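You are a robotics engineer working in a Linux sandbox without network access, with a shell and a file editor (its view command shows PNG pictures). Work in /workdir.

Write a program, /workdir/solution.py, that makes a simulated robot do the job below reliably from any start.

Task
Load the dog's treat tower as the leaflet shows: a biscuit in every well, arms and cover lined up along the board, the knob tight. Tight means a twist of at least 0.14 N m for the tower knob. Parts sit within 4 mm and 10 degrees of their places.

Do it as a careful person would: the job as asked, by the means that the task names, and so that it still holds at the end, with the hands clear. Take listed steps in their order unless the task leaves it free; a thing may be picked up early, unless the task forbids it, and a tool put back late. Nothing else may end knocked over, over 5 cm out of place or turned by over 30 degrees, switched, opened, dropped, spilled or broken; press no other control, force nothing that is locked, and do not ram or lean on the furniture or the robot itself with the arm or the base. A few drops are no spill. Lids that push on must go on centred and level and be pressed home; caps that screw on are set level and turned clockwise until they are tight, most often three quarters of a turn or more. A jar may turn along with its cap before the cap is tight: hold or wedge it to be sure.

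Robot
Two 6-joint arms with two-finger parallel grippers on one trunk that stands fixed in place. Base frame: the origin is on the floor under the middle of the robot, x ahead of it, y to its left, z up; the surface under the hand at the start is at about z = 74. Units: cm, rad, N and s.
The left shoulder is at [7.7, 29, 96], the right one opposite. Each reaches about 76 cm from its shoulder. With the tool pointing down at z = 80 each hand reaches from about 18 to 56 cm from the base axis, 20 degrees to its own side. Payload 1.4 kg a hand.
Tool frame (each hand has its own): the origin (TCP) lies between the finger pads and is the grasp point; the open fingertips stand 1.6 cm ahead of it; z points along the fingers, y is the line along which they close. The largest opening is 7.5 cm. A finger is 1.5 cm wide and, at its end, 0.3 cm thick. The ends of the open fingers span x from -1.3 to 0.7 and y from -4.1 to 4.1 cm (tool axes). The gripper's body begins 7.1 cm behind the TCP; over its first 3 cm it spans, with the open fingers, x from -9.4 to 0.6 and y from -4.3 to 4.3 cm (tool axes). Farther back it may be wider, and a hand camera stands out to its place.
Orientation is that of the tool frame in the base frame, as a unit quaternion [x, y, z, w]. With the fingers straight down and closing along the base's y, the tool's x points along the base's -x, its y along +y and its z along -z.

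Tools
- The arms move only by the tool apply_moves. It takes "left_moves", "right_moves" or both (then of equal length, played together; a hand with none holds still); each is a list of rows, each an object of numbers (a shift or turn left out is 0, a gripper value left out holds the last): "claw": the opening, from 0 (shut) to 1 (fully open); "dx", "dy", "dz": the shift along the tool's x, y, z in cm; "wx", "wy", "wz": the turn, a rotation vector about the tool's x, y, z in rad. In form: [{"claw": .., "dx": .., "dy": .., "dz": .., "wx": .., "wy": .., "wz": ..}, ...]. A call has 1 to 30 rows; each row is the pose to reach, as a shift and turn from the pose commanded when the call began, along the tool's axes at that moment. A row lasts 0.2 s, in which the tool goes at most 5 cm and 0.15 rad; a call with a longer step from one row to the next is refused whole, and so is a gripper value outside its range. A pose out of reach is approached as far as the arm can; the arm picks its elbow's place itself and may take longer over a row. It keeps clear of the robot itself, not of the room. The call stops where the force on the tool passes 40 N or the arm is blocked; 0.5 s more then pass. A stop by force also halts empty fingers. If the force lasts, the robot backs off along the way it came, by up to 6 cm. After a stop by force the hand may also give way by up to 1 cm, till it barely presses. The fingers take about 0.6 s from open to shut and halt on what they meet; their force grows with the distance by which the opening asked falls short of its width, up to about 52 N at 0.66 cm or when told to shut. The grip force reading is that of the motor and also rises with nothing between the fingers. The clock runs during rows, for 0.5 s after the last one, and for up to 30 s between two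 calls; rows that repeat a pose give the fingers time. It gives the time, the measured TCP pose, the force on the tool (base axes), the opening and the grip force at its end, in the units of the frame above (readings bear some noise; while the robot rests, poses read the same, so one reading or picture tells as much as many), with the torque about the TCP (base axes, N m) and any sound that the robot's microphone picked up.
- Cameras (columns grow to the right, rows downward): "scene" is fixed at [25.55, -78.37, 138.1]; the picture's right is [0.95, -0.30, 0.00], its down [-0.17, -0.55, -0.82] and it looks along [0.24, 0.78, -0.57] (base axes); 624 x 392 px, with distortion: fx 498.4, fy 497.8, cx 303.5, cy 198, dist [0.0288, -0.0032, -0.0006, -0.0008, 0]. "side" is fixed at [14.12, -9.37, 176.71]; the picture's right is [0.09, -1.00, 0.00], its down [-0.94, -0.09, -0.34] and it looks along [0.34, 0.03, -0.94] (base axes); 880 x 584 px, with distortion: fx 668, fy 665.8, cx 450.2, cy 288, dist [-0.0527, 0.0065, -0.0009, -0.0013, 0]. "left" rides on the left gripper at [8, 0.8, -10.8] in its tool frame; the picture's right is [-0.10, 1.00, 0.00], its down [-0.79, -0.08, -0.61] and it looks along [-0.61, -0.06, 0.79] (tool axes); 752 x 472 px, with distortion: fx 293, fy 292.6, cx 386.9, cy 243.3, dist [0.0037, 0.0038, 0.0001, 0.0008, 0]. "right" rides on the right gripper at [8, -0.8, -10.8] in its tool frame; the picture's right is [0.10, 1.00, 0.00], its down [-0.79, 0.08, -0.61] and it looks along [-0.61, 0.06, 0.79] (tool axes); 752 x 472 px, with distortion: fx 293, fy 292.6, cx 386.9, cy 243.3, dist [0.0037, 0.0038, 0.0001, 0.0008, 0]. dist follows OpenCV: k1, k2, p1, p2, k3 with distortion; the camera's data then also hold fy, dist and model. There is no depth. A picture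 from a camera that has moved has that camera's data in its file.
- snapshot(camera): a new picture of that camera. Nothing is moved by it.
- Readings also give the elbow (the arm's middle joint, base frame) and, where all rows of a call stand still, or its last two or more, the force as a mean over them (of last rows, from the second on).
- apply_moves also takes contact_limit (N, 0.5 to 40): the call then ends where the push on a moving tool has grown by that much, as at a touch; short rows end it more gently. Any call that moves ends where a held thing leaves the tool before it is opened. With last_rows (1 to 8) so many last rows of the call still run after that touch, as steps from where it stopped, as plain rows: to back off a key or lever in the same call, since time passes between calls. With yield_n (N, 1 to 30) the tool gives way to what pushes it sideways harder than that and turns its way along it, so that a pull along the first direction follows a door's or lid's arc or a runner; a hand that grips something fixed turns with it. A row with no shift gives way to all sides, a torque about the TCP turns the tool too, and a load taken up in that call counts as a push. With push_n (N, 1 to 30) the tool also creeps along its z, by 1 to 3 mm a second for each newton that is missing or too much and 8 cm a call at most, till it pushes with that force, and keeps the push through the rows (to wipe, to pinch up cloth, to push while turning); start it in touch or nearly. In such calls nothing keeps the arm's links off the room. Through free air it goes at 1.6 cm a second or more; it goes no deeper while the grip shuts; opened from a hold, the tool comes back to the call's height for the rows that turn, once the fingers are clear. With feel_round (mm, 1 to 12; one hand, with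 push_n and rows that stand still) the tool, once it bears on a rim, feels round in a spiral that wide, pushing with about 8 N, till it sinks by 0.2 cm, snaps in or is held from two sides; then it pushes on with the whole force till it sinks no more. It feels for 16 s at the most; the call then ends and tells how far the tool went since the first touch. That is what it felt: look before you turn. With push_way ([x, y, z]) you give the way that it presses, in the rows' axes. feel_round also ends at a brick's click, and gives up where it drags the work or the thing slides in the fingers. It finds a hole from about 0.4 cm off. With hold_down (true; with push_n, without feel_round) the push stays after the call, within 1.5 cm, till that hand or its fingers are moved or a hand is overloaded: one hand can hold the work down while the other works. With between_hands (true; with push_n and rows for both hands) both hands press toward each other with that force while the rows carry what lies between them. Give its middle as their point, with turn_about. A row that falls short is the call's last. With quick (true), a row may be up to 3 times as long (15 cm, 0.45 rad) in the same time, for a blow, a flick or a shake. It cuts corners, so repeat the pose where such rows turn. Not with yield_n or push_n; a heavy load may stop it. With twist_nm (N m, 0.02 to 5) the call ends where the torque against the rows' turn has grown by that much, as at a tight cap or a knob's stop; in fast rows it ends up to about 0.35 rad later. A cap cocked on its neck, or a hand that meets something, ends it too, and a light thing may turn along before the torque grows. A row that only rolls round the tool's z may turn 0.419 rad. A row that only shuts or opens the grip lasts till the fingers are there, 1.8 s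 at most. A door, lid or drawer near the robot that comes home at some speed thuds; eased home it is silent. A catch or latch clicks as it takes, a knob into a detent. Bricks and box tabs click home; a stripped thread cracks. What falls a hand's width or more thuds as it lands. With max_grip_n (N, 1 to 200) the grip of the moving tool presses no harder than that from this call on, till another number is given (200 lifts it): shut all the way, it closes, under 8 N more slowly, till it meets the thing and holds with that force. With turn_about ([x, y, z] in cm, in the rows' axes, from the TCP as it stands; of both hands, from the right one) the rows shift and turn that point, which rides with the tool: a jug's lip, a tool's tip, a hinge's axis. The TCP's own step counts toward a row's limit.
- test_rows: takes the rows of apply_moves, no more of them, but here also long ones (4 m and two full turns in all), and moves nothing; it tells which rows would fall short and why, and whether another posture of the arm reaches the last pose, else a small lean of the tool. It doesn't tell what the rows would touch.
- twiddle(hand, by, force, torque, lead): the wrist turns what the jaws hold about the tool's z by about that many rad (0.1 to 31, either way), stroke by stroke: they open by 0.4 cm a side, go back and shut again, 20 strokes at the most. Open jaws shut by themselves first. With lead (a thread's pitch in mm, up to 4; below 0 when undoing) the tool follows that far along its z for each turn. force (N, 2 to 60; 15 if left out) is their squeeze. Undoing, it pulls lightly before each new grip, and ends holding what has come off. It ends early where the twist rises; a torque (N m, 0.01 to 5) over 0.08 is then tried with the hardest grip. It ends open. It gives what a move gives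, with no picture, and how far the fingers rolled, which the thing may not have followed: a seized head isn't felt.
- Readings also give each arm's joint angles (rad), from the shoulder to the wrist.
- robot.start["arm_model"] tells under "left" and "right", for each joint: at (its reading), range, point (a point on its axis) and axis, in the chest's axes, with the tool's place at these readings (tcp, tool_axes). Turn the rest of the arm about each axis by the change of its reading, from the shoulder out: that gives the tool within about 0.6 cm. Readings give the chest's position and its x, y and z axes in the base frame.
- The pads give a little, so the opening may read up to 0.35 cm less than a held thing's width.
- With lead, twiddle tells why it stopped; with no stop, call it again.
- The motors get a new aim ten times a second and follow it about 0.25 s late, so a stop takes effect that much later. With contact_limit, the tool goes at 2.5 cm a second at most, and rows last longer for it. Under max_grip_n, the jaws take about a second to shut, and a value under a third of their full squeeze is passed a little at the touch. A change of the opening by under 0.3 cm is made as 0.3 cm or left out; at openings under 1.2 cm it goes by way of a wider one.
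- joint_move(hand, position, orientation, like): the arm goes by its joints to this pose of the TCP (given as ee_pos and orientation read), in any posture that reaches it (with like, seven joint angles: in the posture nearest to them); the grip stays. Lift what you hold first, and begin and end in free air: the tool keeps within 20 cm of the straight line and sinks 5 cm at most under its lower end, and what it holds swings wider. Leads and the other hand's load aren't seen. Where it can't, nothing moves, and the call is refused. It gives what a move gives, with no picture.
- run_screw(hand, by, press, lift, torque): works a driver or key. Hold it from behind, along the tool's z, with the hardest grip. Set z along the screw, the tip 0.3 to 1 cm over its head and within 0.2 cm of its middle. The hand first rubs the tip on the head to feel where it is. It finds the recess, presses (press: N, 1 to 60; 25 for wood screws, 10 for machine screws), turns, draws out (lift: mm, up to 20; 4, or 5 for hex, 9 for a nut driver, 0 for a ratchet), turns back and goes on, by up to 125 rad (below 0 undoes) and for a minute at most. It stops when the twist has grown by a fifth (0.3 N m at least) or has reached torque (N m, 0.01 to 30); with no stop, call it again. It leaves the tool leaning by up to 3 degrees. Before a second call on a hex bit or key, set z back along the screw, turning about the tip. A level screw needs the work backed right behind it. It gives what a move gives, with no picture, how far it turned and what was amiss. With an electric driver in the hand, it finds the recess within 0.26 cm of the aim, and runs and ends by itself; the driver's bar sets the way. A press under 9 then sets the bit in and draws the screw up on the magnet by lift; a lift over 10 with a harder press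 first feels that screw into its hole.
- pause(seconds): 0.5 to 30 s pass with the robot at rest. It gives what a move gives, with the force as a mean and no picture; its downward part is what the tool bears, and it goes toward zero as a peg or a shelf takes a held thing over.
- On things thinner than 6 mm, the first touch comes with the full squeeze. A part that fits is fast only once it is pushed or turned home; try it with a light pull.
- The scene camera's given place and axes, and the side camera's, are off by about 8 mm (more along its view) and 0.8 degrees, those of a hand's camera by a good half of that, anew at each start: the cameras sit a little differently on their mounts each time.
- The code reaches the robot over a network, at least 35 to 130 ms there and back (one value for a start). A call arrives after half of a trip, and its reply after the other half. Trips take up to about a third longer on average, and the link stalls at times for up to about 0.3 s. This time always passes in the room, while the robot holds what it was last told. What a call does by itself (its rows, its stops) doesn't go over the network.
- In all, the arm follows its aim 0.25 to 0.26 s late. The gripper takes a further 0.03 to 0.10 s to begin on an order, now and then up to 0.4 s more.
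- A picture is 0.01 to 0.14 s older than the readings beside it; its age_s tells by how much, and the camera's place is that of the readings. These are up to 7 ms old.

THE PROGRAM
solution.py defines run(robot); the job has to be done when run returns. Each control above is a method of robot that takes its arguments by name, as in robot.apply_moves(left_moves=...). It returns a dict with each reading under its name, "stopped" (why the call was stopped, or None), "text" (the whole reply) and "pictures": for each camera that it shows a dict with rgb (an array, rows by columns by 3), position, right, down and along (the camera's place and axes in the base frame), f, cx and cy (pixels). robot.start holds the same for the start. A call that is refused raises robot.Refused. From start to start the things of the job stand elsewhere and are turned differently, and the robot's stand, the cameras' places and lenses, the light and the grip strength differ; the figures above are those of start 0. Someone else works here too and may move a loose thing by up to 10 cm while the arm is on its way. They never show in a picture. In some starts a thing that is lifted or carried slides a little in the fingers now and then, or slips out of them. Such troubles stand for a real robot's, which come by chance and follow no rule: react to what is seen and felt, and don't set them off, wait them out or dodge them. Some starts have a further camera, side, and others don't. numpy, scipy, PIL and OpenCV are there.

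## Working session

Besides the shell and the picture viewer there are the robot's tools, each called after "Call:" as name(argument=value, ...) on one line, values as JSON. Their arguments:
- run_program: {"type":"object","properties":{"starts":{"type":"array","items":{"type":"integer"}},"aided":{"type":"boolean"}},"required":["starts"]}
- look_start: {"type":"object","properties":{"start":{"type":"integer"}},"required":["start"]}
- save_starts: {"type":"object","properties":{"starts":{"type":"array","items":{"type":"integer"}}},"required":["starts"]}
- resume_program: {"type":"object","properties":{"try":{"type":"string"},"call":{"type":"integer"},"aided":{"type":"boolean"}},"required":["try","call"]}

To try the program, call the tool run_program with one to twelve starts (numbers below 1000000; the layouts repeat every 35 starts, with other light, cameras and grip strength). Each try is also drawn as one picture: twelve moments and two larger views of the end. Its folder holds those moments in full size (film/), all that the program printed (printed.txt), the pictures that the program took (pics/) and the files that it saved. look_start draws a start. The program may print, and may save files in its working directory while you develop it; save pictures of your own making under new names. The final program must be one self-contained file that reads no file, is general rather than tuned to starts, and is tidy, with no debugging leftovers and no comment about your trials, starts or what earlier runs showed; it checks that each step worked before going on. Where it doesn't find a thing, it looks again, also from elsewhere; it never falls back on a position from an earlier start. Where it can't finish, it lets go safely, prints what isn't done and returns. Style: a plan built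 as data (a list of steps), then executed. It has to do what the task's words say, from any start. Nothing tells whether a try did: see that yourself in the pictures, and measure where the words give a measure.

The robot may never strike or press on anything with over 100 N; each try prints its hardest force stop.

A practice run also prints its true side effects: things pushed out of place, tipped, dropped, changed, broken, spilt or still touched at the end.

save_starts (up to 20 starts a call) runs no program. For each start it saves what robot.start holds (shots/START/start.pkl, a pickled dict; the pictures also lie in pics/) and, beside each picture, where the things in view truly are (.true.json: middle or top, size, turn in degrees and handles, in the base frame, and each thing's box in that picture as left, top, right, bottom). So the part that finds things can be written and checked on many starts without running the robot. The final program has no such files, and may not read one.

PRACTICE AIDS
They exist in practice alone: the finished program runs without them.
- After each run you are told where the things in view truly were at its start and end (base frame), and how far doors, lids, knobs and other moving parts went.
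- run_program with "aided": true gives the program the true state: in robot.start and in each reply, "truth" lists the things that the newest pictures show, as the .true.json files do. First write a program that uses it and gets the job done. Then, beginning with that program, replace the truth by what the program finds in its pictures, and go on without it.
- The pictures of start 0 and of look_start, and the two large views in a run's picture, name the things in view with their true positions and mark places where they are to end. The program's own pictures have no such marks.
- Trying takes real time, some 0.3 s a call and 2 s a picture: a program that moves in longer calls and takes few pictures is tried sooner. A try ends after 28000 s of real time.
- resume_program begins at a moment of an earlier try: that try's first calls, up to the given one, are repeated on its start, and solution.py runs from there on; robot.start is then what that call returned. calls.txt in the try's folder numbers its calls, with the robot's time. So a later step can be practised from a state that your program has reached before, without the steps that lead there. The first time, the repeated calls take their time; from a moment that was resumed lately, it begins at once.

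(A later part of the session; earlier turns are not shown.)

```bash
cd /workdir && wc -l src/*.py && cat build.sh && cat src/a_head.py src/b_shapes.py src/c_vision.py
```

```text
   83 src/a_head.py
  154 src/b_shapes.py
  286 src/c_vision.py
   77 src/d_arm.py
  244 src/e_hand.py
  280 src/f_scene.py
  233 src/g_plan.py
  441 src/h_skills.py
   45 src/z_main.py
 1843 total
#!/bin/bash
# build.sh [extra dev files]: joins the sources into solution.py
cd /workdir; python3 - "$@" <<'PY'
import glob,sys
parts=[open(f).read().strip('\n') for f in sorted(glob.glob('src/[a-z]_*.py'))+sys.argv[1:]]
open('solution.py','w').write('\n\n\n'.join(parts)+'\n')
PY
python3 -m py_compile solution.py && wc -l solution.py
"""Loads the dog's treat tower: arm, two biscuits (three times), cover, knob."""
from functools import lru_cache

import cv2
import numpy as np
from scipy.optimize import least_squares
from scipy.spatial import ConvexHull
from scipy.spatial.transform import Rotation

# ---------------------------------------------------------------- sizes (cm)
TABLE = 74.0
BOARD_L, BOARD_W, BOARD_H, BOARD_CORNER = 28.0, 17.0, 3.25, 2.25
POST_R, POST_H, STUD_R, STUD_TOP = 0.79, 11.65, 0.38, 12.9
END_R, WAIST, WELL_AT, WELL_R, WELL_DEPTH, HOLE_R = 2.91, 4.0, 6.8, 2.0, 1.8, 0.84
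ARM_H, COVER_H = 2.4, 1.4
BISCUIT_R, BISCUIT_H = 1.48, 1.43
KNOB_R, KNOB_H = 1.95, 2.35
FULL_GAP = 7.5
UP = np.array([0.0, 0.0, 1.0])
TURNS = np.radians(np.arange(0, 360, 10))


# ---------------------------------------------------------------- poses
def turn(v):
    return cv2.Rodrigues(np.asarray(v, float))[0]


def turn_vector(R):
    return Rotation.from_matrix(R).as_rotvec()


def pose(p=(0, 0, 0), R=np.eye(3)):
    T = np.eye(4)
    T[:3, :3], T[:3, 3] = R, p
    return T


def flat(x, y, z, yaw=0.0):
    return pose((x, y, z), turn(UP * yaw))


def inverse(T):
    return pose(-T[:3, :3].T @ T[:3, 3], T[:3, :3].T)


def carry(T, points):
    return np.asarray(points, float) @ T[:3, :3].T + T[:3, 3]


def yaw_of(T):
    return np.arctan2(T[1, 0], T[0, 0])


def wrap(angle, period=2 * np.pi):
    return (angle + period / 2) % period - period / 2


def heading(yaw):
    return np.array([np.cos(yaw), np.sin(yaw), 0.0])


def length(v):
    return float(np.linalg.norm(v))


def twist(T, target):
    """The shift and the turn, in base axes, that lead from one pose to another."""
    return np.r_[target[:3, 3] - T[:3, 3], turn_vector(target[:3, :3] @ T[:3, :3].T)]


def twisted(T, step):
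    return pose(T[:3, 3] + step[:3], turn(step[3:]) @ T[:3, :3])


def shifted(T, shift):
    return pose(T[:3, 3] + shift, T[:3, :3])


def tool_pose(p, yaw, tilt):
    """Fingers down, closing level, and swung by tilt toward the heading yaw."""
    return pose(p, turn(UP * yaw) @ turn([0, -tilt, 0]) @ np.diag([-1.0, 1.0, -1.0]))


# ---------------------------------------------------------------- shapes
class Solid:
    """A convex body: its faces, and points along its edges that may lie on its outline."""

    def __init__(self, corners, spacing=0.45):
        self.corners = corners = np.asarray(corners, float)
        hull = ConvexHull(corners)
        self.planes = np.unique(hull.equations.round(6), axis=0)
        self.uppers = self.planes[self.planes[:, 2] > -0.01]
        self.middle = (corners.min(0) + corners.max(0)) / 2
        self.radius = np.linalg.norm(corners - self.middle, axis=1).max()
        rows = []
        for face, others in enumerate(hull.neighbors):
            for k, other in enumerate(others):
                one, two = hull.equations[face], hull.equations[other]
                if other > face and one[:3] @ two[:3] < 0.99999:
                    a, b = corners[np.delete(hull.simplices[face], k)]
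                    n = int(np.ceil(length(b - a) / spacing))
                    rows += [np.r_[a + (b - a) * (i + 0.5) / n, (b - a) / n, one[:3], two[:3]] for i in range(n)]
        self.points, self.steps, self.face_a, self.face_b = np.split(np.array(rows), 4, axis=1)

    def outline(self, eye, gloss):
        """Points, edge steps and outward directions of the outline as seen from eye, without a top that mirrors."""
        sight = eye - self.points
        sight /= np.linalg.norm(sight, axis=1)[:, None]
        one, two = ((sight * face).sum(1) > gloss * (face[:, 2] > 0.99) for face in (self.face_a, self.face_b))
        on = one != two
        return self.points[on], self.steps[on], (self.face_a + self.face_b)[on]

    def entry(self, eye, points, grow=0.0):
        """Where each ray from eye enters the body (1 is at its point; inf is a miss)."""
        rays = points - eye
        out = np.full(len(points), np.inf)
        near = (np.linalg.norm(np.cross(rays, self.middle - eye), axis=1)
                < (self.radius + 2 * grow + 0.1) * np.linalg.norm(rays, axis=1))
        if near.any():
            room = grow - self.planes[:, 3] - self.planes[:, :3] @ eye
            rate = rays[near] @ self.planes[:, :3].T
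            rate[np.abs(rate) < 1e-9] = 1e-9
            at = room / rate
            first = np.where(rate < 0, at, 0).max(1)
            last = np.where(rate > 0, at, np.inf).min(1)
            out[near] = np.where(first < last, first, np.inf)
        return out


def circle(radius, sides=32, x=0.0):
    a = np.arange(sides) * 2 * np.pi / sides
    return np.c_[x + radius * np.cos(a), radius * np.sin(a)]


def rounded_rectangle(half_x, half_y, corner):
    a = np.linspace(0, np.pi / 2, 7)
    quarter = np.c_[half_x - corner + corner * np.cos(a), half_y - corner + corner * np.sin(a)]
    return np.vstack([quarter * (i, j) for i in (1, -1) for j in (1, -1)])


def prism(outline, low, high, bevel):
    """An upright prism with bevelled rims; outline(inset) gives its corners."""
    rings = [(bevel, low), (0, low + bevel), (0, high - bevel), (bevel, high)]
    return Solid(np.vstack([np.c_[outline(i), np.full(len(outline(i)), z)] for i, z in rings]))


def box(xs, ys, zs):
    return Solid([(x, y, z) for x in xs for y in ys for z in zs], spacing=2.0)


class Shape:
    """Convex bodies, round holes (x, radius) in the top, the weight (N), and the slope below which the top mirrors."""

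    def __init__(self, solids, height, holes=(), weight=0.0, gloss=0.0):
        self.solids, self.height, self.holes, self.weight, self.gloss = solids, height, holes, weight, gloss
        self.long = max(np.abs(solid.corners[:, 0]).max() for solid in solids) > 5

    def open_to(self, eye, points):
        """Which points are seen through a hole in the top face."""
        out = np.zeros(len(points), bool)
        for x, radius in self.holes if eye[2] > self.height + 1 else ():
            through = eye + (points - eye) * (self.height - eye[2]) / np.minimum(points[:, 2:] - eye[2], -0.1)
            out |= ((np.hypot(through[:, 0] - x, through[:, 1]) < radius - 0.05)
                    & (np.hypot(points[:, 0] - x, points[:, 1]) < radius))
        return out

    def hole_rims(self, eye):
        """Points, edge steps and directions into the hole, for what shows of each dark opening."""
        for x, radius in self.holes if eye[2] > self.height + 1 else ():
            centre = np.array([x, 0, 0])
            way = np.c_[circle(1.0, 24), np.zeros(24)]
            rings = [(radius + HOLE_BEVEL, self.height), (radius, self.height - HOLE_BEVEL)]
            for (r, z), (r_other, z_other) in (rings, rings[::-1]):
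                points = centre + way * r + UP * z
                through = eye + (points - eye) * (z_other - eye[2]) / (z - eye[2])
                on = np.linalg.norm((through - centre)[:, :2], axis=1) < r_other
                yield points[on], np.cross(UP, way[on]) * r * np.pi / 12, -way[on]


HOLE_BEVEL = 0.07
ARM_BEVEL, BOARD_BEVEL = 0.08, 0.35


def swivel_shape(height, wells, weight):
    def waist(inset):
        return np.array([(x, y * (WAIST / 2 - inset)) for x in (-WELL_AT, WELL_AT) for y in (-1, 1)])

    ends = [prism(lambda inset, x=x: circle(END_R - inset, x=x), 0, height, ARM_BEVEL) for x in (-WELL_AT, WELL_AT)]
    holes = [(0, HOLE_R)] + [(x, WELL_R) for x in (-WELL_AT, WELL_AT) if wells]
    return Shape(ends + [prism(waist, 0, height, ARM_BEVEL)], height, holes, weight)


def make_shapes():
    return {
        "arm": swivel_shape(ARM_H, True, 0.8),
        "cover": swivel_shape(COVER_H, False, 0.6),
        "biscuit": Shape([prism(lambda i: circle(BISCUIT_R - i, 24), 0, BISCUIT_H, 0.1)], BISCUIT_H),
        "knob": Shape([prism(lambda i: circle(KNOB_R - i, 24), 0, KNOB_H, 0.04)], KNOB_H, gloss=0.33),
        "board": Shape([prism(lambda i: rounded_rectangle(BOARD_L / 2 - i, BOARD_W / 2 - i, BOARD_CORNER - i),
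                              0, BOARD_H, BOARD_BEVEL)], BOARD_H),
        "post": Shape([prism(lambda i: circle(POST_R - i, 24), BOARD_H - 0.3, POST_H, 0.25),
                       prism(lambda i: circle(STUD_R - i, 16), POST_H - 0.2, STUD_TOP, 0.08)], STUD_TOP),
    }


SHAPES = make_shapes()

# A finger's sections: z, far x, near x, and its inner and outer face from the pad's plane.
FINGER = [(1.6, -0.45, 0.7, 0.0, 0.2), (0.6, -1.45, 0.7, 0.0, 0.32), (-1.25, -3.0, 0.7, 0.06, 0.66),
          (-4.85, -6.0, 0.7, 0.15, 2.12), (-5.7, -7.0, 0.7, 0.24, 2.35)]


def finger_shape(side):
    def section(z, far, near, inner, outer):
        return [(x, side * y, z) for x in (far, near) for y in (inner, outer)]

    return Shape([Solid(section(*a) + section(*b), 0.25) for a, b in zip(FINGER, FINGER[1:])], 0.0)


FINGERS = {side: finger_shape(side) for side in (-1, 1)}
PALM = Shape([box((-9.4, 0.7), (-6.2, 6.2), (-7.1, -5.7)), box((-9.4, 0.7), (-4.6, 4.6), (-20.0, -7.1))], 0.0)


@lru_cache
def gripper_points(gap, sign):
    """Points on the underside of a gripper: those of its fingertips, and all others."""
    edges = np.vstack([solid.points[::2] for solid in FINGERS[1].solids]) + (0, gap / 2, 0)
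    fingers = np.vstack([edges, edges * (1, -1, 1)])
    palm = [(x, y, -5.7) for x in np.linspace(-9.4, 0.7, 11) for y in np.linspace(-6, 6, 13)]
    flank = [(0.7, y, z) for y in np.linspace(-4.3, 4.3, 9) for z in np.linspace(-10, -6, 5)]
    wrist = [(x, y, z) for x, y in circle(3.2, 12, -4.4) for z in np.linspace(-20, -11, 7)]
    stalk = [(x, 0.7 * sign, -11.6) for x in np.linspace(-1, 7, 9)]
    cube = np.array([(x, y, z) for x in (-1, 0, 1) for y in (-1, 0, 1) for z in (-1, 0, 1)]) * 1.15
    camera = cube @ turn([0, 0.658, 0]) + (8.67, 0.7 * sign, -11.67)
    return fingers, np.vstack([palm, flank, wrist, stalk, camera])


# ---------------------------------------------------------------- vision
class Body:
    """A pose, given in its parent's frame; how much of its outline the last fit saw, and what share of that fitted."""

    def __init__(self, name, local, shape=None, colour=None, parent=None):
        self.name, self.local, self.shape, self.colour, self.parent = name, local, shape, colour, parent
        self.seen = self.support = 0.0

    @property
    def pose(self):
        return self.local if self.parent is None else self.parent.pose @ self.local

    @property
    def place(self):
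        return self.pose[:3, 3]

    def chain(self):
        return [self] + (self.parent.chain() if self.parent else [])


# Hue and its spread (degrees), and the range of saturation, of each colour.
COLOURS = {"blue": (215, 22, 0.25, 1.0), "green": (115, 32, 0.22, 1.0), "yellow": (47, 9, 0.63, 1.0),
           "white": (40, 40, 0.0, 0.42), "red": (5, 13, 0.5, 1.0), "biscuit": (28, 7, 0.5, 0.85),
           "wood": (33, 8, 0.42, 0.78)}
GREY = np.array([1.04, 1.03, 0.93])  # the tint of greys under the warm light for which these colours hold
GLOSSY = ("blue", "green", "yellow")  # seen at a low angle, these tops mirror the room, so their edges count less


def colour_cast(rgb):
    """How a camera tints its pictures, judged by what is nearly grey in one."""
    pixels = rgb.reshape(-1, 3) + 1.0
    greys = pixels[(np.ptp(pixels, axis=1) < 0.42 * pixels.max(1)) & (pixels.max(1) < 250)]
    return (greys / greys.mean(1)[:, None]).mean(0) / GREY


def likeness(rgb, colour):
    """How well each colour fits a named one, from 0 to 1."""
    hsv = cv2.cvtColor(np.ascontiguousarray(rgb, np.float32).reshape(1, -1, 3), cv2.COLOR_RGB2HSV)
    hue, saturation, value = np.moveaxis(hsv.reshape(rgb.shape), -1, 0)
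    if colour == "dark":
        return np.clip((0.6 - value) / 0.15, 0, 1) * np.clip((1.1 - saturation) / 0.6, 0, 1)
    if colour == "steel":
        return np.clip((0.65 - saturation) / 0.3, 0.1, 1)
    middle, spread, low, high = COLOURS[colour]
    off = np.maximum(low - saturation, saturation - high).clip(0) / 0.08
    tint = np.abs(wrap(hue - middle, 360)) / spread * (np.clip((saturation - 0.1) / 0.3, 0, 1) if low == 0 else 1)
    return np.exp(-0.5 * tint ** 4 - 0.5 * off ** 2) * np.clip(value / 0.08, 0, 1)


class View:
    """A picture, the camera that took it, and the parts of its hand that are in the way."""

    def __init__(self, picture, camera, blockers=()):
        self.rgb = cv2.GaussianBlur((picture["rgb"] / (255 * picture["cast"])).astype(np.float32), (0, 0), 0.7)
        self.focus = np.array([picture["f"], picture.get("fy", picture["f"])])
        self.centre = np.array([picture["cx"], picture["cy"]]) + PIXEL_OFFSET
        self.dist = picture.get("dist", np.zeros(5))
        self.size = np.array(self.rgb.shape[1::-1])
        self.camera, self.blockers, self.likeness = camera, list(blockers), {}

    def project(self, points):
        """Pixels of points in the base frame, and whether they lie in the picture."""
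        q = carry(inverse(self.camera.pose), points)
        x, y = (q[:, :2] / np.maximum(q[:, 2:], 0.1)).clip(-2, 2).T
        k1, k2, p1, p2, k3 = self.dist
        r = x * x + y * y
        radial = 1 + r * (k1 + r * (k2 + r * k3))
        pixels = np.c_[x * radial + 2 * p1 * x * y + p2 * (r + 2 * x * x),
                       y * radial + p1 * (r + 2 * y * y) + 2 * p2 * x * y] * self.focus + self.centre
        return pixels, (q[:, 2] > 1.5) & (pixels > 3).all(1) & (pixels < self.size - 4).all(1)

    def slopes(self, points):
        """How the pixels change with the points: one 2 x 3 matrix each."""
        R = self.camera.pose[:3, :3]
        q = (points - self.camera.place) @ R
        S = np.zeros((len(q), 2, 3))
        S[:, 0, 0] = S[:, 1, 1] = 1
        S[:, :, 2] = -q[:, :2] / q[:, 2:]
        return (S * self.focus[:, None] / q[:, 2, None, None]) @ R.T

    def colours(self, pixels):
        pixels = pixels.astype(np.float32)
        return cv2.remap(self.rgb, pixels[..., 0], pixels[..., 1], cv2.INTER_LINEAR, borderMode=cv2.BORDER_REPLICATE)

    def hidden(self, points, bodies, grow=0.0):
        """Which points have one of the bodies in front of them."""
        out = np.zeros(len(points), bool)
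        for body in bodies:
            back = inverse(body.pose)
            eye, local = carry(back, self.camera.place), carry(back, points)
            behind = np.zeros(len(points), bool)
            for solid in body.shape.solids:
                behind |= solid.entry(eye, local, grow if body.colour in ("dark", None) else -0.03) < 0.995
            out |= behind & ~body.shape.open_to(eye, local)
        return out

    def covered(self, bodies, grow):
        """A mask of the pixels that show one of the bodies."""
        mask = np.zeros(self.rgb.shape[:2], np.uint8)
        for body in bodies:
            for solid in body.shape.solids:
                points = carry(body.pose, solid.points)
                points = points[carry(inverse(self.camera.pose), points)[:, 2] > 1]
                if len(points) > 2:
                    cv2.fillConvexPoly(mask, cv2.convexHull(self.project(points)[0].astype(np.int32)), 1)
        return cv2.dilate(mask, np.ones((2 * grow + 1,) * 2, np.uint8))


PIXEL_OFFSET = -0.5


def camera_pose(picture):
    axes = np.c_[picture["right"], picture["down"], picture["along"]]
    return pose(picture["position"], Rotation.from_matrix(axes).as_matrix())


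class Edges:
    """The visible outline of one body in one view, and the picture's edges across it."""
    STEP = 0.5

    def __init__(self, view, body, others, reach):
        self.view, self.body = view, body
        T = body.pose
        eye = carry(inverse(T), view.camera.place)
        groups = []
        for solid in body.shape.solids:
            points, steps, outward = solid.outline(eye, body.shape.gloss)
            free = np.ones(len(points), bool)
            for other in body.shape.solids:
                if other is not solid:
                    free &= np.isinf(other.entry(eye, points, -0.005))
            groups.append(np.c_[points, steps, outward, np.zeros(len(points))][free])
        groups += [np.c_[np.hstack(rim), np.ones(len(rim[0]))] for rim in body.shape.hole_rims(eye)]
        rows = np.vstack(groups)
        rows = rows[view.project(carry(T, rows[:, :3]))[1]]
        rows = rows[~view.hidden(carry(T, rows[:, :3]), others, 0.12)]
        self.points, self.rim = rows[:, :3], rows[:, 9] > 0
        self.count = len(rows)
        if self.count:
            world = carry(T, self.points)
            S = view.slopes(world)
            along = np.einsum("nij,nj->ni", S, rows[:, 3:6] @ T[:3, :3].T)
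            size = np.linalg.norm(along, axis=1) + 1e-9
            normal = np.c_[along[:, 1], -along[:, 0]] / size[:, None]
            outward = np.einsum("nij,nj->ni", S, rows[:, 6:9] @ T[:3, :3].T)
            self.normal = normal * np.where((normal * outward).sum(1) < 0, -1, 1)[:, None]
            slope = (eye[2] - self.points[:, 2]) / np.linalg.norm(eye - self.points, axis=1)
            grazed = (np.abs(self.points[:, 2] - body.shape.height) < 0.1) & (slope > 0) & (body.colour in GLOSSY)
            self.weight = np.minimum(size, 6.0) / 6.0 * np.where(grazed, np.clip(slope / 0.35, 0.3, 1), 1)
            self.origin = view.project(world)[0]
            self.offsets = np.arange(-reach, reach + 0.1, self.STEP)
            self.score = self.edge_score(reach)

    def edge_score(self, reach):
        """Along each normal: how much the picture looks like the body's edge, and where that edge lies."""
        pad = 6
        along = np.arange(-reach - pad * self.STEP, reach + pad * self.STEP + 0.1, self.STEP)
        rgb = self.view.colours(self.origin[:, None] + self.normal[:, None] * along[None, :, None])
        like = likeness(rgb, self.body.colour)
        n = len(self.offsets)

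        def at(values, k):
            return values[:, pad + k:pad + k + n]

        level = np.maximum(at(rgb, -4), at(rgb, 4)).max(2) + 0.05
        change = np.linalg.norm(at(rgb, 1) - at(rgb, -1), axis=2)
        contrast = np.linalg.norm(at(rgb, 3) - at(rgb, -3), axis=2) / level
        darker = (at(rgb, -4) - at(rgb, 4)).max(2) / level
        inside, outside = at(like, -5), at(like, 5)
        if self.body.colour in ("dark", "white"):
            sign = -1 if self.body.colour == "dark" else 1
            outside = outside * np.clip(1 - sign * (at(rgb, -5) - at(rgb, 5)).mean(2) / level / 0.2, 0, 1)
        kind = np.where(self.rim[:, None], np.clip(darker / 0.2, 0, 1) * (0.3 + 0.7 * inside),
                        (0.05 + 0.95 * inside) * (1 - 0.8 * outside))
        before, after = np.roll(change, 1, 1), np.roll(change, -1, 1)
        peak = (change >= before) & (change > after)
        peak[:, [0, -1]] = False
        bend = np.minimum(before - 2 * change + after, -1e-9)
        self.where = self.offsets + self.STEP * (0.5 * (before - after) / bend).clip(-0.5, 0.5)
        return peak * kind * np.clip((contrast - 0.03) / 0.15, 0, 1)

    def misses(self, width):
        """For each point: how far its likeliest edge lies, and how much that edge counts."""
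        world = carry(self.body.pose, self.points)
        moved = ((self.view.project(world)[0] - self.origin) * self.normal).sum(1)
        apart = self.where - moved[:, None]
        worth = self.score / (1 + (apart / width) ** 2) ** 2
        best = worth.argmax(1)
        rows = np.arange(self.count)
        return world, apart[rows, best], worth[rows, best] * self.weight


def outlines(shown, blockers, reach):
    found = [Edges(view, body, [b for b in {*bodies, *blockers, *view.blockers} if b is not body], reach)
             for view, bodies in shown.items() for body in bodies]
    return [edges for edges in found if edges.count >= 4]


def fit(shown, doubts, blockers=(), reach=17):
    """Lays the bodies that each view shows on its edges, by moving each doubted pose along its own six axes."""
    nodes = list(doubts)
    slot = {node: slice(6 * i, 6 * i + 6) for i, node in enumerate(nodes)}
    start = [node.local for node in nodes]
    stiffness = np.concatenate([np.maximum(doubts[node], 1e-5) ** -2.0 for node in nodes])
    for stage, widths in ((reach, np.array([12, 9, 7, 5]) * reach / 18), (9, (5, 4, 3, 2.2)), (4, (2, 1.5, 1.2, 1.2))):
        sets = outlines(shown, blockers, stage)
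        for width in widths:
            H = np.diag(stiffness)
            away = [inverse(a) @ node.local for a, node in zip(start, nodes)]
            g = -stiffness * np.concatenate([np.r_[d[:3, 3], turn_vector(d[:3, :3])] for d in away])
            for e in sets:
                world, miss, weight = e.misses(width)
                pull = np.einsum("ni,nij->nj", e.normal, e.view.slopes(world))
                J = np.zeros((e.count, len(g)))
                for sign, chain in ((1, e.body.chain()), (-1, e.view.camera.chain())):
                    for node in slot.keys() & chain:
                        R, levers = node.pose[:3, :3], world - node.place
                        J[:, slot[node]] += sign * np.c_[pull @ R, np.cross(levers, pull) @ R]
                weight = weight / (0.7 * width) ** 2
                H += J.T @ (J * weight[:, None])
                g += J.T @ (miss * weight)
            step = np.linalg.solve(H, g)
            for node in nodes:
                s = step[slot[node]]
                node.local = node.local @ pose(s[:3], turn(s[3:]))
    for body in {body for group in shown.values() for body in group}:
        own = [e for e in sets if e.body is body]
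        body.seen = sum(e.weight.sum() for e in own)
        body.support = sum(e.misses(2.0)[2].sum() for e in own) / (body.seen + 1e-9)
    return sets


def merit(bodies):
    """The share of several bodies' outlines that fitted."""
    return sum(body.support * body.seen for body in bodies) / (sum(body.seen for body in bodies) + 1e-9)


# The table as a grid of cells, for searches and for heights.
CELL, CORNER, CELLS = 0.4, np.array([10.0, -68.0]), (210, 340)
GRID = np.c_[np.indices(CELLS).reshape(2, -1).T * CELL + CORNER, np.zeros(CELLS[0] * CELLS[1])]


def footprint(shape, yaw, grow):
    """The cells, around a middle one, that a shape stands on."""
    half = int((max(np.abs(solid.corners[:, :2]).max() for solid in shape.solids) * 1.2 + 2) / CELL)
    mask = np.zeros((2 * half + 1,) * 2, np.uint8)
    for solid in shape.solids:
        corners = carry(flat(0, 0, 0, yaw), solid.corners)[:, 1::-1] / CELL + half
        cv2.fillConvexPoly(mask, cv2.convexHull((corners * 16).astype(np.int32)), 1, shift=4)
    change = cv2.dilate if grow > 0 else cv2.erode
    return change(mask, disc(abs(grow))).astype(np.float32)


def disc(cells):
    return cv2.getStructuringElement(cv2.MORPH_ELLIPSE, (2 * cells + 1,) * 2)


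def sightings(view, body, blockers, count, floor=TABLE):
    """The likeliest poses, with their scores, at which a thing of this shape and colour lies in a view."""
    if body.colour not in view.likeness:
        view.likeness[body.colour] = likeness(view.rgb, body.colour)
    like, shown = view.likeness[body.colour], 1 - view.covered([*blockers, *view.blockers], 3)
    filled, valid = np.ones(len(GRID), np.float32), np.ones(len(GRID), np.float32)
    for z in (0.25, body.shape.height - 0.15):
        pixels, inside = view.project(GRID + UP * (floor + z))
        at = tuple(np.where(inside[:, None], pixels + 0.5, 0).astype(int).T[::-1])
        valid *= inside * shown[at]
        value = like[at]
        if body.colour == "white" and valid.any():
            light = view.rgb.max(2)[at]
            value = value * np.clip((light / np.median(light[valid > 0]) - 1.12) / 0.2, 0, 1)
        filled = np.minimum(filled, value)
    filled, valid = (filled * valid).reshape(CELLS).astype(np.float32), valid.reshape(CELLS)
    yaws = np.radians(np.arange(0, 180, 6)) if body.shape.long else [0.0]
    scores = []
    for yaw in yaws:
        inner = footprint(body.shape, yaw, -1)
        ring = footprint(body.shape, yaw, 4) - footprint(body.shape, yaw, 1)
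        scores.append(cv2.filter2D(filled + 0.25 * (1 - valid), -1, inner / inner.sum())
                      - 1.5 * cv2.filter2D(filled, -1, ring / ring.sum()))
    best, which = np.max(scores, 0), np.argmax(scores, 0).ravel()
    peaks = np.flatnonzero((best >= cv2.dilate(best, disc(6))) & (best > 0.35))
    peaks = peaks[np.argsort(-best.ravel()[peaks])[:count]]
    return [(flat(*GRID[i, :2], floor, yaws[which[i]]), float(best.ravel()[i])) for i in peaks]
```

```bash
cd /workdir && cat src/d_arm.py src/e_hand.py
```

```text
# ---------------------------------------------------------------- kinematics
def cross(a, b):
    return np.array([a[1] * b[2] - a[2] * b[1], a[2] * b[0] - a[0] * b[2], a[0] * b[1] - a[1] * b[0]])


def angle_about(axis, a, b):
    """The turn about an axis that leads from one direction to another."""
    return np.arctan2(axis @ cross(a, b), a @ b - (a @ axis) * (b @ axis))


class Chain:
    """The six moving joints of one arm: swing, shoulder, elbow, and the wrist's pitch, yaw and roll."""

    def __init__(self, start, side):
        model = start["arm_model"][side]
        chest = pose(start["chest position"], np.array(start["chest axes"]).T)
        self.moving = [i for i, (low, high) in enumerate(model["range"]) if high > low]
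        self.rest = np.array(model["at"])[self.moving]
        self.low, self.high = np.array(model["range"])[self.moving].T
        self.points = p = carry(chest, np.array(model["point"])[self.moving])
        axes = np.array(model["axis"])[self.moving] @ chest[:3, :3].T
        self.axes = a = axes / np.linalg.norm(axes, axis=1)[:, None]
        self.tool = chest @ pose(model["tcp"], Rotation.from_matrix(np.array(model["tool_axes"]).T).as_matrix())
        self.wrist = p[5] + a[5] * ((p[4] - p[5]) @ a[5])

    def links(self, q):
        """How each link has moved from its rest."""
        T, out = np.eye(4), []
        for point, axis, angle in zip(self.points, self.axes, q - self.rest):
            R = turn(axis * angle)
            T = T @ pose(point - R @ point, R)
            out.append(T)
        return np.array(out)

    def forward(self, q):
        return self.links(q)[-1] @ self.tool

    def joints(self, q):
        """The tool's pose, and each joint's place and axis."""
        links = self.links(q)
        places = np.einsum("nij,nj->ni", links[:, :3, :3], self.points) + links[:, :3, 3]
        return links[-1] @ self.tool, places, np.einsum("nij,nj->ni", links[:, :3, :3], self.axes)

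    def jacobian(self, q):
        T, places, axes = self.joints(q)
        return T, np.vstack([np.cross(axes, T[:3, 3] - places).T, axes.T])

    def solve(self, target):
        """The joint angles for a pose, elbow up; the arm stretches toward one that is too far."""
        p, a = self.points, self.axes
        motion = target @ inverse(self.tool)
        wrist = carry(motion, self.wrist)
        swing = angle_about(a[0], self.wrist - p[0], wrist - p[0])
        back = turn(-swing * a[0])
        wrist, R = back @ (wrist - p[0]) + p[0], back @ motion[:3, :3]
        along = R @ a[5]
        sideways = a[1] * np.sign(cross(a[4], a[5]) @ a[1])
        yaw = np.arcsin(np.clip(along @ sideways, -1, 1)) - np.arcsin(a[5] @ sideways)
        yawed = turn(a[4] * yaw)
        pitch = angle_about(a[1], yawed @ a[5], along)
        pitched = turn(a[1] * pitch)
        roll = angle_about(a[5], a[4], (pitched @ yawed).T @ R @ a[4])
        span = wrist - pitched @ (self.wrist - p[3]) - p[1]
        upper, fore = p[2] - p[1], p[3] - p[2]
        bend = np.arccos(np.clip((span @ span - upper @ upper - fore @ fore) / (2 * length(upper) * length(fore)), -1, 1))
        elbow = bend - angle_about(a[1], upper, fore)
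        shoulder = angle_about(a[1], upper + turn(a[1] * elbow) @ fore, span)
        return self.rest + [swing, shoulder, elbow, pitch - shoulder - elbow, yaw, roll]

    def room(self, q):
        """How far the joints are from their stops, and the elbow from being straight."""
        return min((q - self.low).min(), (self.high - q).min(), (q[2] - STRAIGHT) / 2)


STRAIGHT = 0.34


# ---------------------------------------------------------------- motion
# For each joint: stiffness (N cm/rad), half the band in which friction holds it, how far it sags,
# half its backlash, and the scatter of a small step (rad).
STIFFNESS = np.array([8000, 8000, 8000, 1000, 1000, 1000.0])
FRICTION = np.array([0.007, 0.027, 0.015, 0.017, 0.014, 0.014])
SAG = np.array([0, 0.006, 0.003, 0.0015, 0.001, 0])
BACKLASH = np.array([0.001, 0, 0, 0, 0.0025, 0.0015])
SCATTER = np.array([0.0012, 0.004, 0.005, 0.003, 0.0015, 0.0015])
LEAD = {1: FRICTION - SAG, -1: -FRICTION - SAG}  # how far the aim has to be ahead of a joint, either way
LEAD_DOUBT = 0.5 * FRICTION + 0.004


class Trouble(Exception):
    """A step didn't go as planned."""


def between(a, b, shift=4.0, angle=0.12):
    """Poses on the straight way from a to b, no more than so far apart."""
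    step = twist(a, b)
    n = max(1, int(np.ceil(max(length(step[:3]) / shift, length(step[3:]) / angle))))
    return [twisted(a, step * (i + 1) / n) for i in range(n)]


def eased(a, b, shift=4.0, angle=0.12):
    """The same way, slowing down toward its end."""
    step = twist(a, b)
    n = int(np.ceil(1.5 * max(length(step[:3]) / shift, length(step[3:]) / angle))) + 2
    t = (np.arange(n) + 1) / n
    return [twisted(a, step * k) for k in t * t * (3 - 2 * t)]


def gripper(tool, gap):
    """The two fingers and the palm."""
    fingers = [Body("finger", pose((0, s * gap / 2, 0)), FINGERS[s], "dark", tool) for s in (-1, 1)]
    return fingers + [Body("palm", pose(), PALM, None, tool)]


class Hand:
    """One arm: where its tool truly is, and moves that allow for its soft, sticking joints."""

    def __init__(self, robot, side):
        self.robot, self.side, self.sign = robot, side, 1 if side == "left" else -1
        self.chain = Chain(robot.start, side)
        self.base = self.chain.points[0] * (1, 1, 0)
        self.offset, self.shift, self.fix = np.zeros(6), np.zeros(3), np.zeros(6)
        self.lead = dict(LEAD)
        self.links = self.chain.rest
        self.held = None
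        self.tool = Body("tool", pose())
        self.mount = inverse(self.reading(robot.start)) @ camera_pose(robot.start["pictures"][side])
        self.camera = Body("camera", self.mount, parent=self.tool)
        self.cast = colour_cast(robot.start["pictures"][side]["rgb"])
        self.read(robot.start)
        self.home, self.aim, self.adrift = self.motors, self.chain.forward(self.motors), True

    def reading(self, reply):
        return pose(reply[self.side + "_ee_pos"], Rotation.from_quat(reply[self.side + "_orientation"]).as_matrix())

    def read(self, reply):
        """Takes over the readings; the tool's place refines the coarse joint angles."""
        q = np.array(reply[self.side + "_joint angles"])[self.chain.moving]
        T, J = self.chain.jacobian(q)
        weighed = J.T * np.repeat([1 / 0.02, 1 / 0.0015], 3) ** 2
        self.motors = q + np.linalg.solve(weighed @ J + np.eye(6) / 0.0008 ** 2, weighed @ twist(T, self.reading(reply)))
        self.links = np.clip(self.links, self.motors - BACKLASH, self.motors + BACKLASH)
        self.gap, self.squeeze = reply[self.side + "_finger_gap"], reply[self.side + "_grip_force"]
        self.torque = reply[self.side + "_wrist_torque"]
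        self.tool.local = twisted(self.modelled(), self.fix)

    def adjust(self, offset):
        """Sets the joints' offsets. Those of the wrist leave the tool's place at the start as it was read."""
        turned = self.chain.forward(self.home + offset * (0, 0, 0, 1, 1, 1))
        self.offset, self.shift = offset, twist(turned, self.chain.forward(self.home))[:3]
        self.forget()

    def forget(self):
        """Drops the correction from the last picture, which holds only nearby."""
        self.fix = np.zeros(6)
        self.tool.local = self.modelled()

    def modelled(self, links=None):
        return shifted(self.chain.forward((self.links if links is None else links) + self.offset), self.shift)

    def angles(self, T):
        return self.chain.solve(shifted(twisted(T, -self.fix), -self.shift)) - self.offset

    def room(self, T):
        return self.chain.room(self.angles(T))

    def outward(self, p):
        return np.arctan2(p[1] - self.base[1], p[0] - self.base[0])

    def picture(self):
        return dict(self.robot.snapshot(camera=self.side)["pictures"][self.side], cast=self.cast)

    def bend(self, q, force=(0, 0, 0)):
        """How far the aim must lead the joints to bear what is held, and to push with a force."""
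        T, J = self.chain.jacobian(q)
        wrench = np.r_[force, 0, 0, 0.0]
        if self.held:
            lift = UP * self.held.shape.weight
            wrench += np.r_[lift, cross(T[:3, :3] @ self.held.local[:3, 3], lift)]
        return J.T @ wrench / STIFFNESS

    def centred(self, q):
        """The aim at which friction holds the motors at q most surely."""
        return q + (self.lead[1] + self.lead[-1]) / 2 + self.bend(q)

    def synchronise(self):
        """In free air, makes the commanded pose known again by commanding the present one."""
        aim = self.chain.forward(self.centred(self.motors))
        reply = self.robot.joint_move(hand=self.side, position=aim[:3, 3].tolist(),
                                      orientation=Rotation.from_matrix(aim[:3, :3]).as_quat().tolist())
        self.aim, self.adrift = aim, False
        self.read(reply)

    def send(self, aims, gap=None):
        """Commands joint angles, a row each, and with them an opening."""
        rows, last = [], self.aim
        for q in aims:
            T = self.chain.forward(np.clip(q, self.chain.low, self.chain.high))
            rows += between(last, T, 4.8, 0.14)
            last = T
        for first in range(0, len(rows), 30):
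            moves = []
            for T in rows[first:first + 30]:
                step = inverse(self.aim) @ T
                numbers = np.r_[step[:3, 3], turn_vector(step[:3, :3])].tolist()
                moves.append(dict(zip(("dx", "dy", "dz", "wx", "wy", "wz"), numbers)))
                if gap is not None:
                    moves[-1]["claw"] = gap / FULL_GAP
            if not self.command(moves, T):
                raise Trouble(f"the {self.side} hand fell short")

    def command(self, moves, aim):
        """Plays rows that end at an aim; says whether that was within reach."""
        reply = self.robot.apply_moves(**{self.side + "_moves": moves})
        self.aim = self.reading(reply) if reply["stopped"] else aim
        self.read(reply)
        if self.held and "left the tool" in (reply["stopped"] or ""):
            self.lose()
        if short := "out of reach" in reply["text"]:
            self.aim, self.adrift = self.chain.forward(self.centred(self.motors)), True
        if reply["stopped"]:
            raise Trouble(reply["stopped"])
        return not short

    def lose(self):
        self.held.lose()
        self.held = None

    def aims(self, path, force=(0, 0, 0)):
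        """Aims that lead each joint along a path by its friction and its backlash."""
        trail, slack, out = self.links, self.motors - self.links, []
        for q in path:
            trail = np.clip(trail, q - 0.002, q + 0.002)
            way = np.where(np.abs(q - trail) > 0.001, np.sign(q - trail), 0)
            slack = np.where(way, way * BACKLASH, slack)
            lead = (self.lead[1] * (1 + way) + self.lead[-1] * (1 - way)) / 2
            out.append(q + slack + lead + self.bend(q, force))
        return out, way, q + slack

    def run(self, path, gap=None, free=True):
        """Follows a path of joint angles; in free air, learns each joint's lead from where it stops."""
        before = self.motors
        aims, way, motors = self.aims(path)
        aims += [aims[-1], self.centred(motors)]
        self.links = path[-1]
        self.send(aims, gap)
        if free and not self.adrift:
            short = np.clip(motors - self.motors, -0.012, 0.012)
            rate = np.where(np.abs(motors - before) > 0.015, 0.4, 0.15)
            for s in (1, -1):
                lead = self.lead[s] + short * rate * np.where(way == s, 1, 0.3 * np.abs(way))
                self.lead[s] = np.clip(lead, LEAD[s] - LEAD_DOUBT, LEAD[s] + LEAD_DOUBT)

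    def follow(self, poses, gap=None, free=True):
        path = [self.angles(T) for T in poses]
        if min(self.chain.room(q) for q in path) < min(-0.04, self.chain.room(self.links) - 0.02):
            raise Trouble(f"the {self.side} hand doesn't reach that far")
        self.run(path, gap, free)

    def move(self, target, gap=None, free=True, pace=4.0):
        self.follow(eased(self.tool.pose, target, pace), gap, free)

    def settle(self, target, across=0.1, height=0.2, angle=0.025, body=None, tries=6):
        """Small steps, by the joints that make them best, till the tool or what it holds is at a pose."""
        body = body or self.tool
        allowed = np.array([across, across, height, angle, angle, 1.5 * angle])
        for attempt in range(tries + 1):
            miss = twist(body.pose, target) / allowed
            if max(length(miss[:2]), abs(miss[2]), length(miss[3:5]), abs(miss[5])) < 1:
                return True
            if attempt < tries:
                T, J = self.chain.jacobian(self.links + self.offset)
                J[:3] += np.cross(J[3:].T, body.place - self.tool.place).T
                self.run([self.links + surest_step(J / allowed[:, None], miss)] * 2)
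        return False

    def dip(self, depth, sway=0.0):
        """Goes down, or up, by the shoulder alone, which presses only lightly; then sways to both sides."""
        J = self.chain.jacobian(self.links + self.offset)[1]
        steps = [(0.0, k * depth) for k in np.linspace(0.15, 1, 7)]
        steps += [(sway * np.sin(phase), depth) for phase in np.linspace(0, 2 * np.pi, 23 if sway else 1)]
        path = [self.links + (aside / length(J[:3, 0]), -down / J[2, 1], 0, 0, 0, 0) for aside, down in steps]
        aims = self.aims(path, -UP * (depth > 0))[0]
        self.links = path[-1]
        self.send(aims)

    def grip(self, gap):
        """Opens or shuts the fingers where they are."""
        for _ in range(3):
            before = self.gap
            self.command([{"claw": gap / FULL_GAP}], self.aim)
            if abs(self.gap - gap) < 0.15 or abs(self.gap - before) < 0.05:
                break

    def grip_lightly(self, width):
        """Holds a brittle thing with a few newtons.

        Asked for less than the thing's width, the gripper may squeeze fully. So it is asked for the smallest
        change that it doesn't leave out; it makes that as 0.3 cm, which ends just inside the width.
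        """
        self.grip(width + 0.17)
        start = self.gap
        for change in (0.2, 0.22):
            self.grip(start - change)
            if self.gap < start - 0.1:
                break


def surest_step(J, miss):
    """The joint steps that leave the least miss, counting the scatter of each joint that is moved."""
    best, least = None, np.inf
    for choice in range(1, 64):
        moved = (choice >> np.arange(6)) & 1 > 0
        step = np.zeros(6)
        step[moved] = np.linalg.solve(J[:, moved].T @ J[:, moved] + 100 * np.eye(moved.sum()), J[:, moved].T @ miss)
        left = length(miss - J @ step) ** 2 + ((J * SCATTER)[:, moved] ** 2).sum()
        if left < least and np.abs(step[moved]).min() > 0.0012:
            best, least = step, left
    return np.zeros(6) if best is None else best
```

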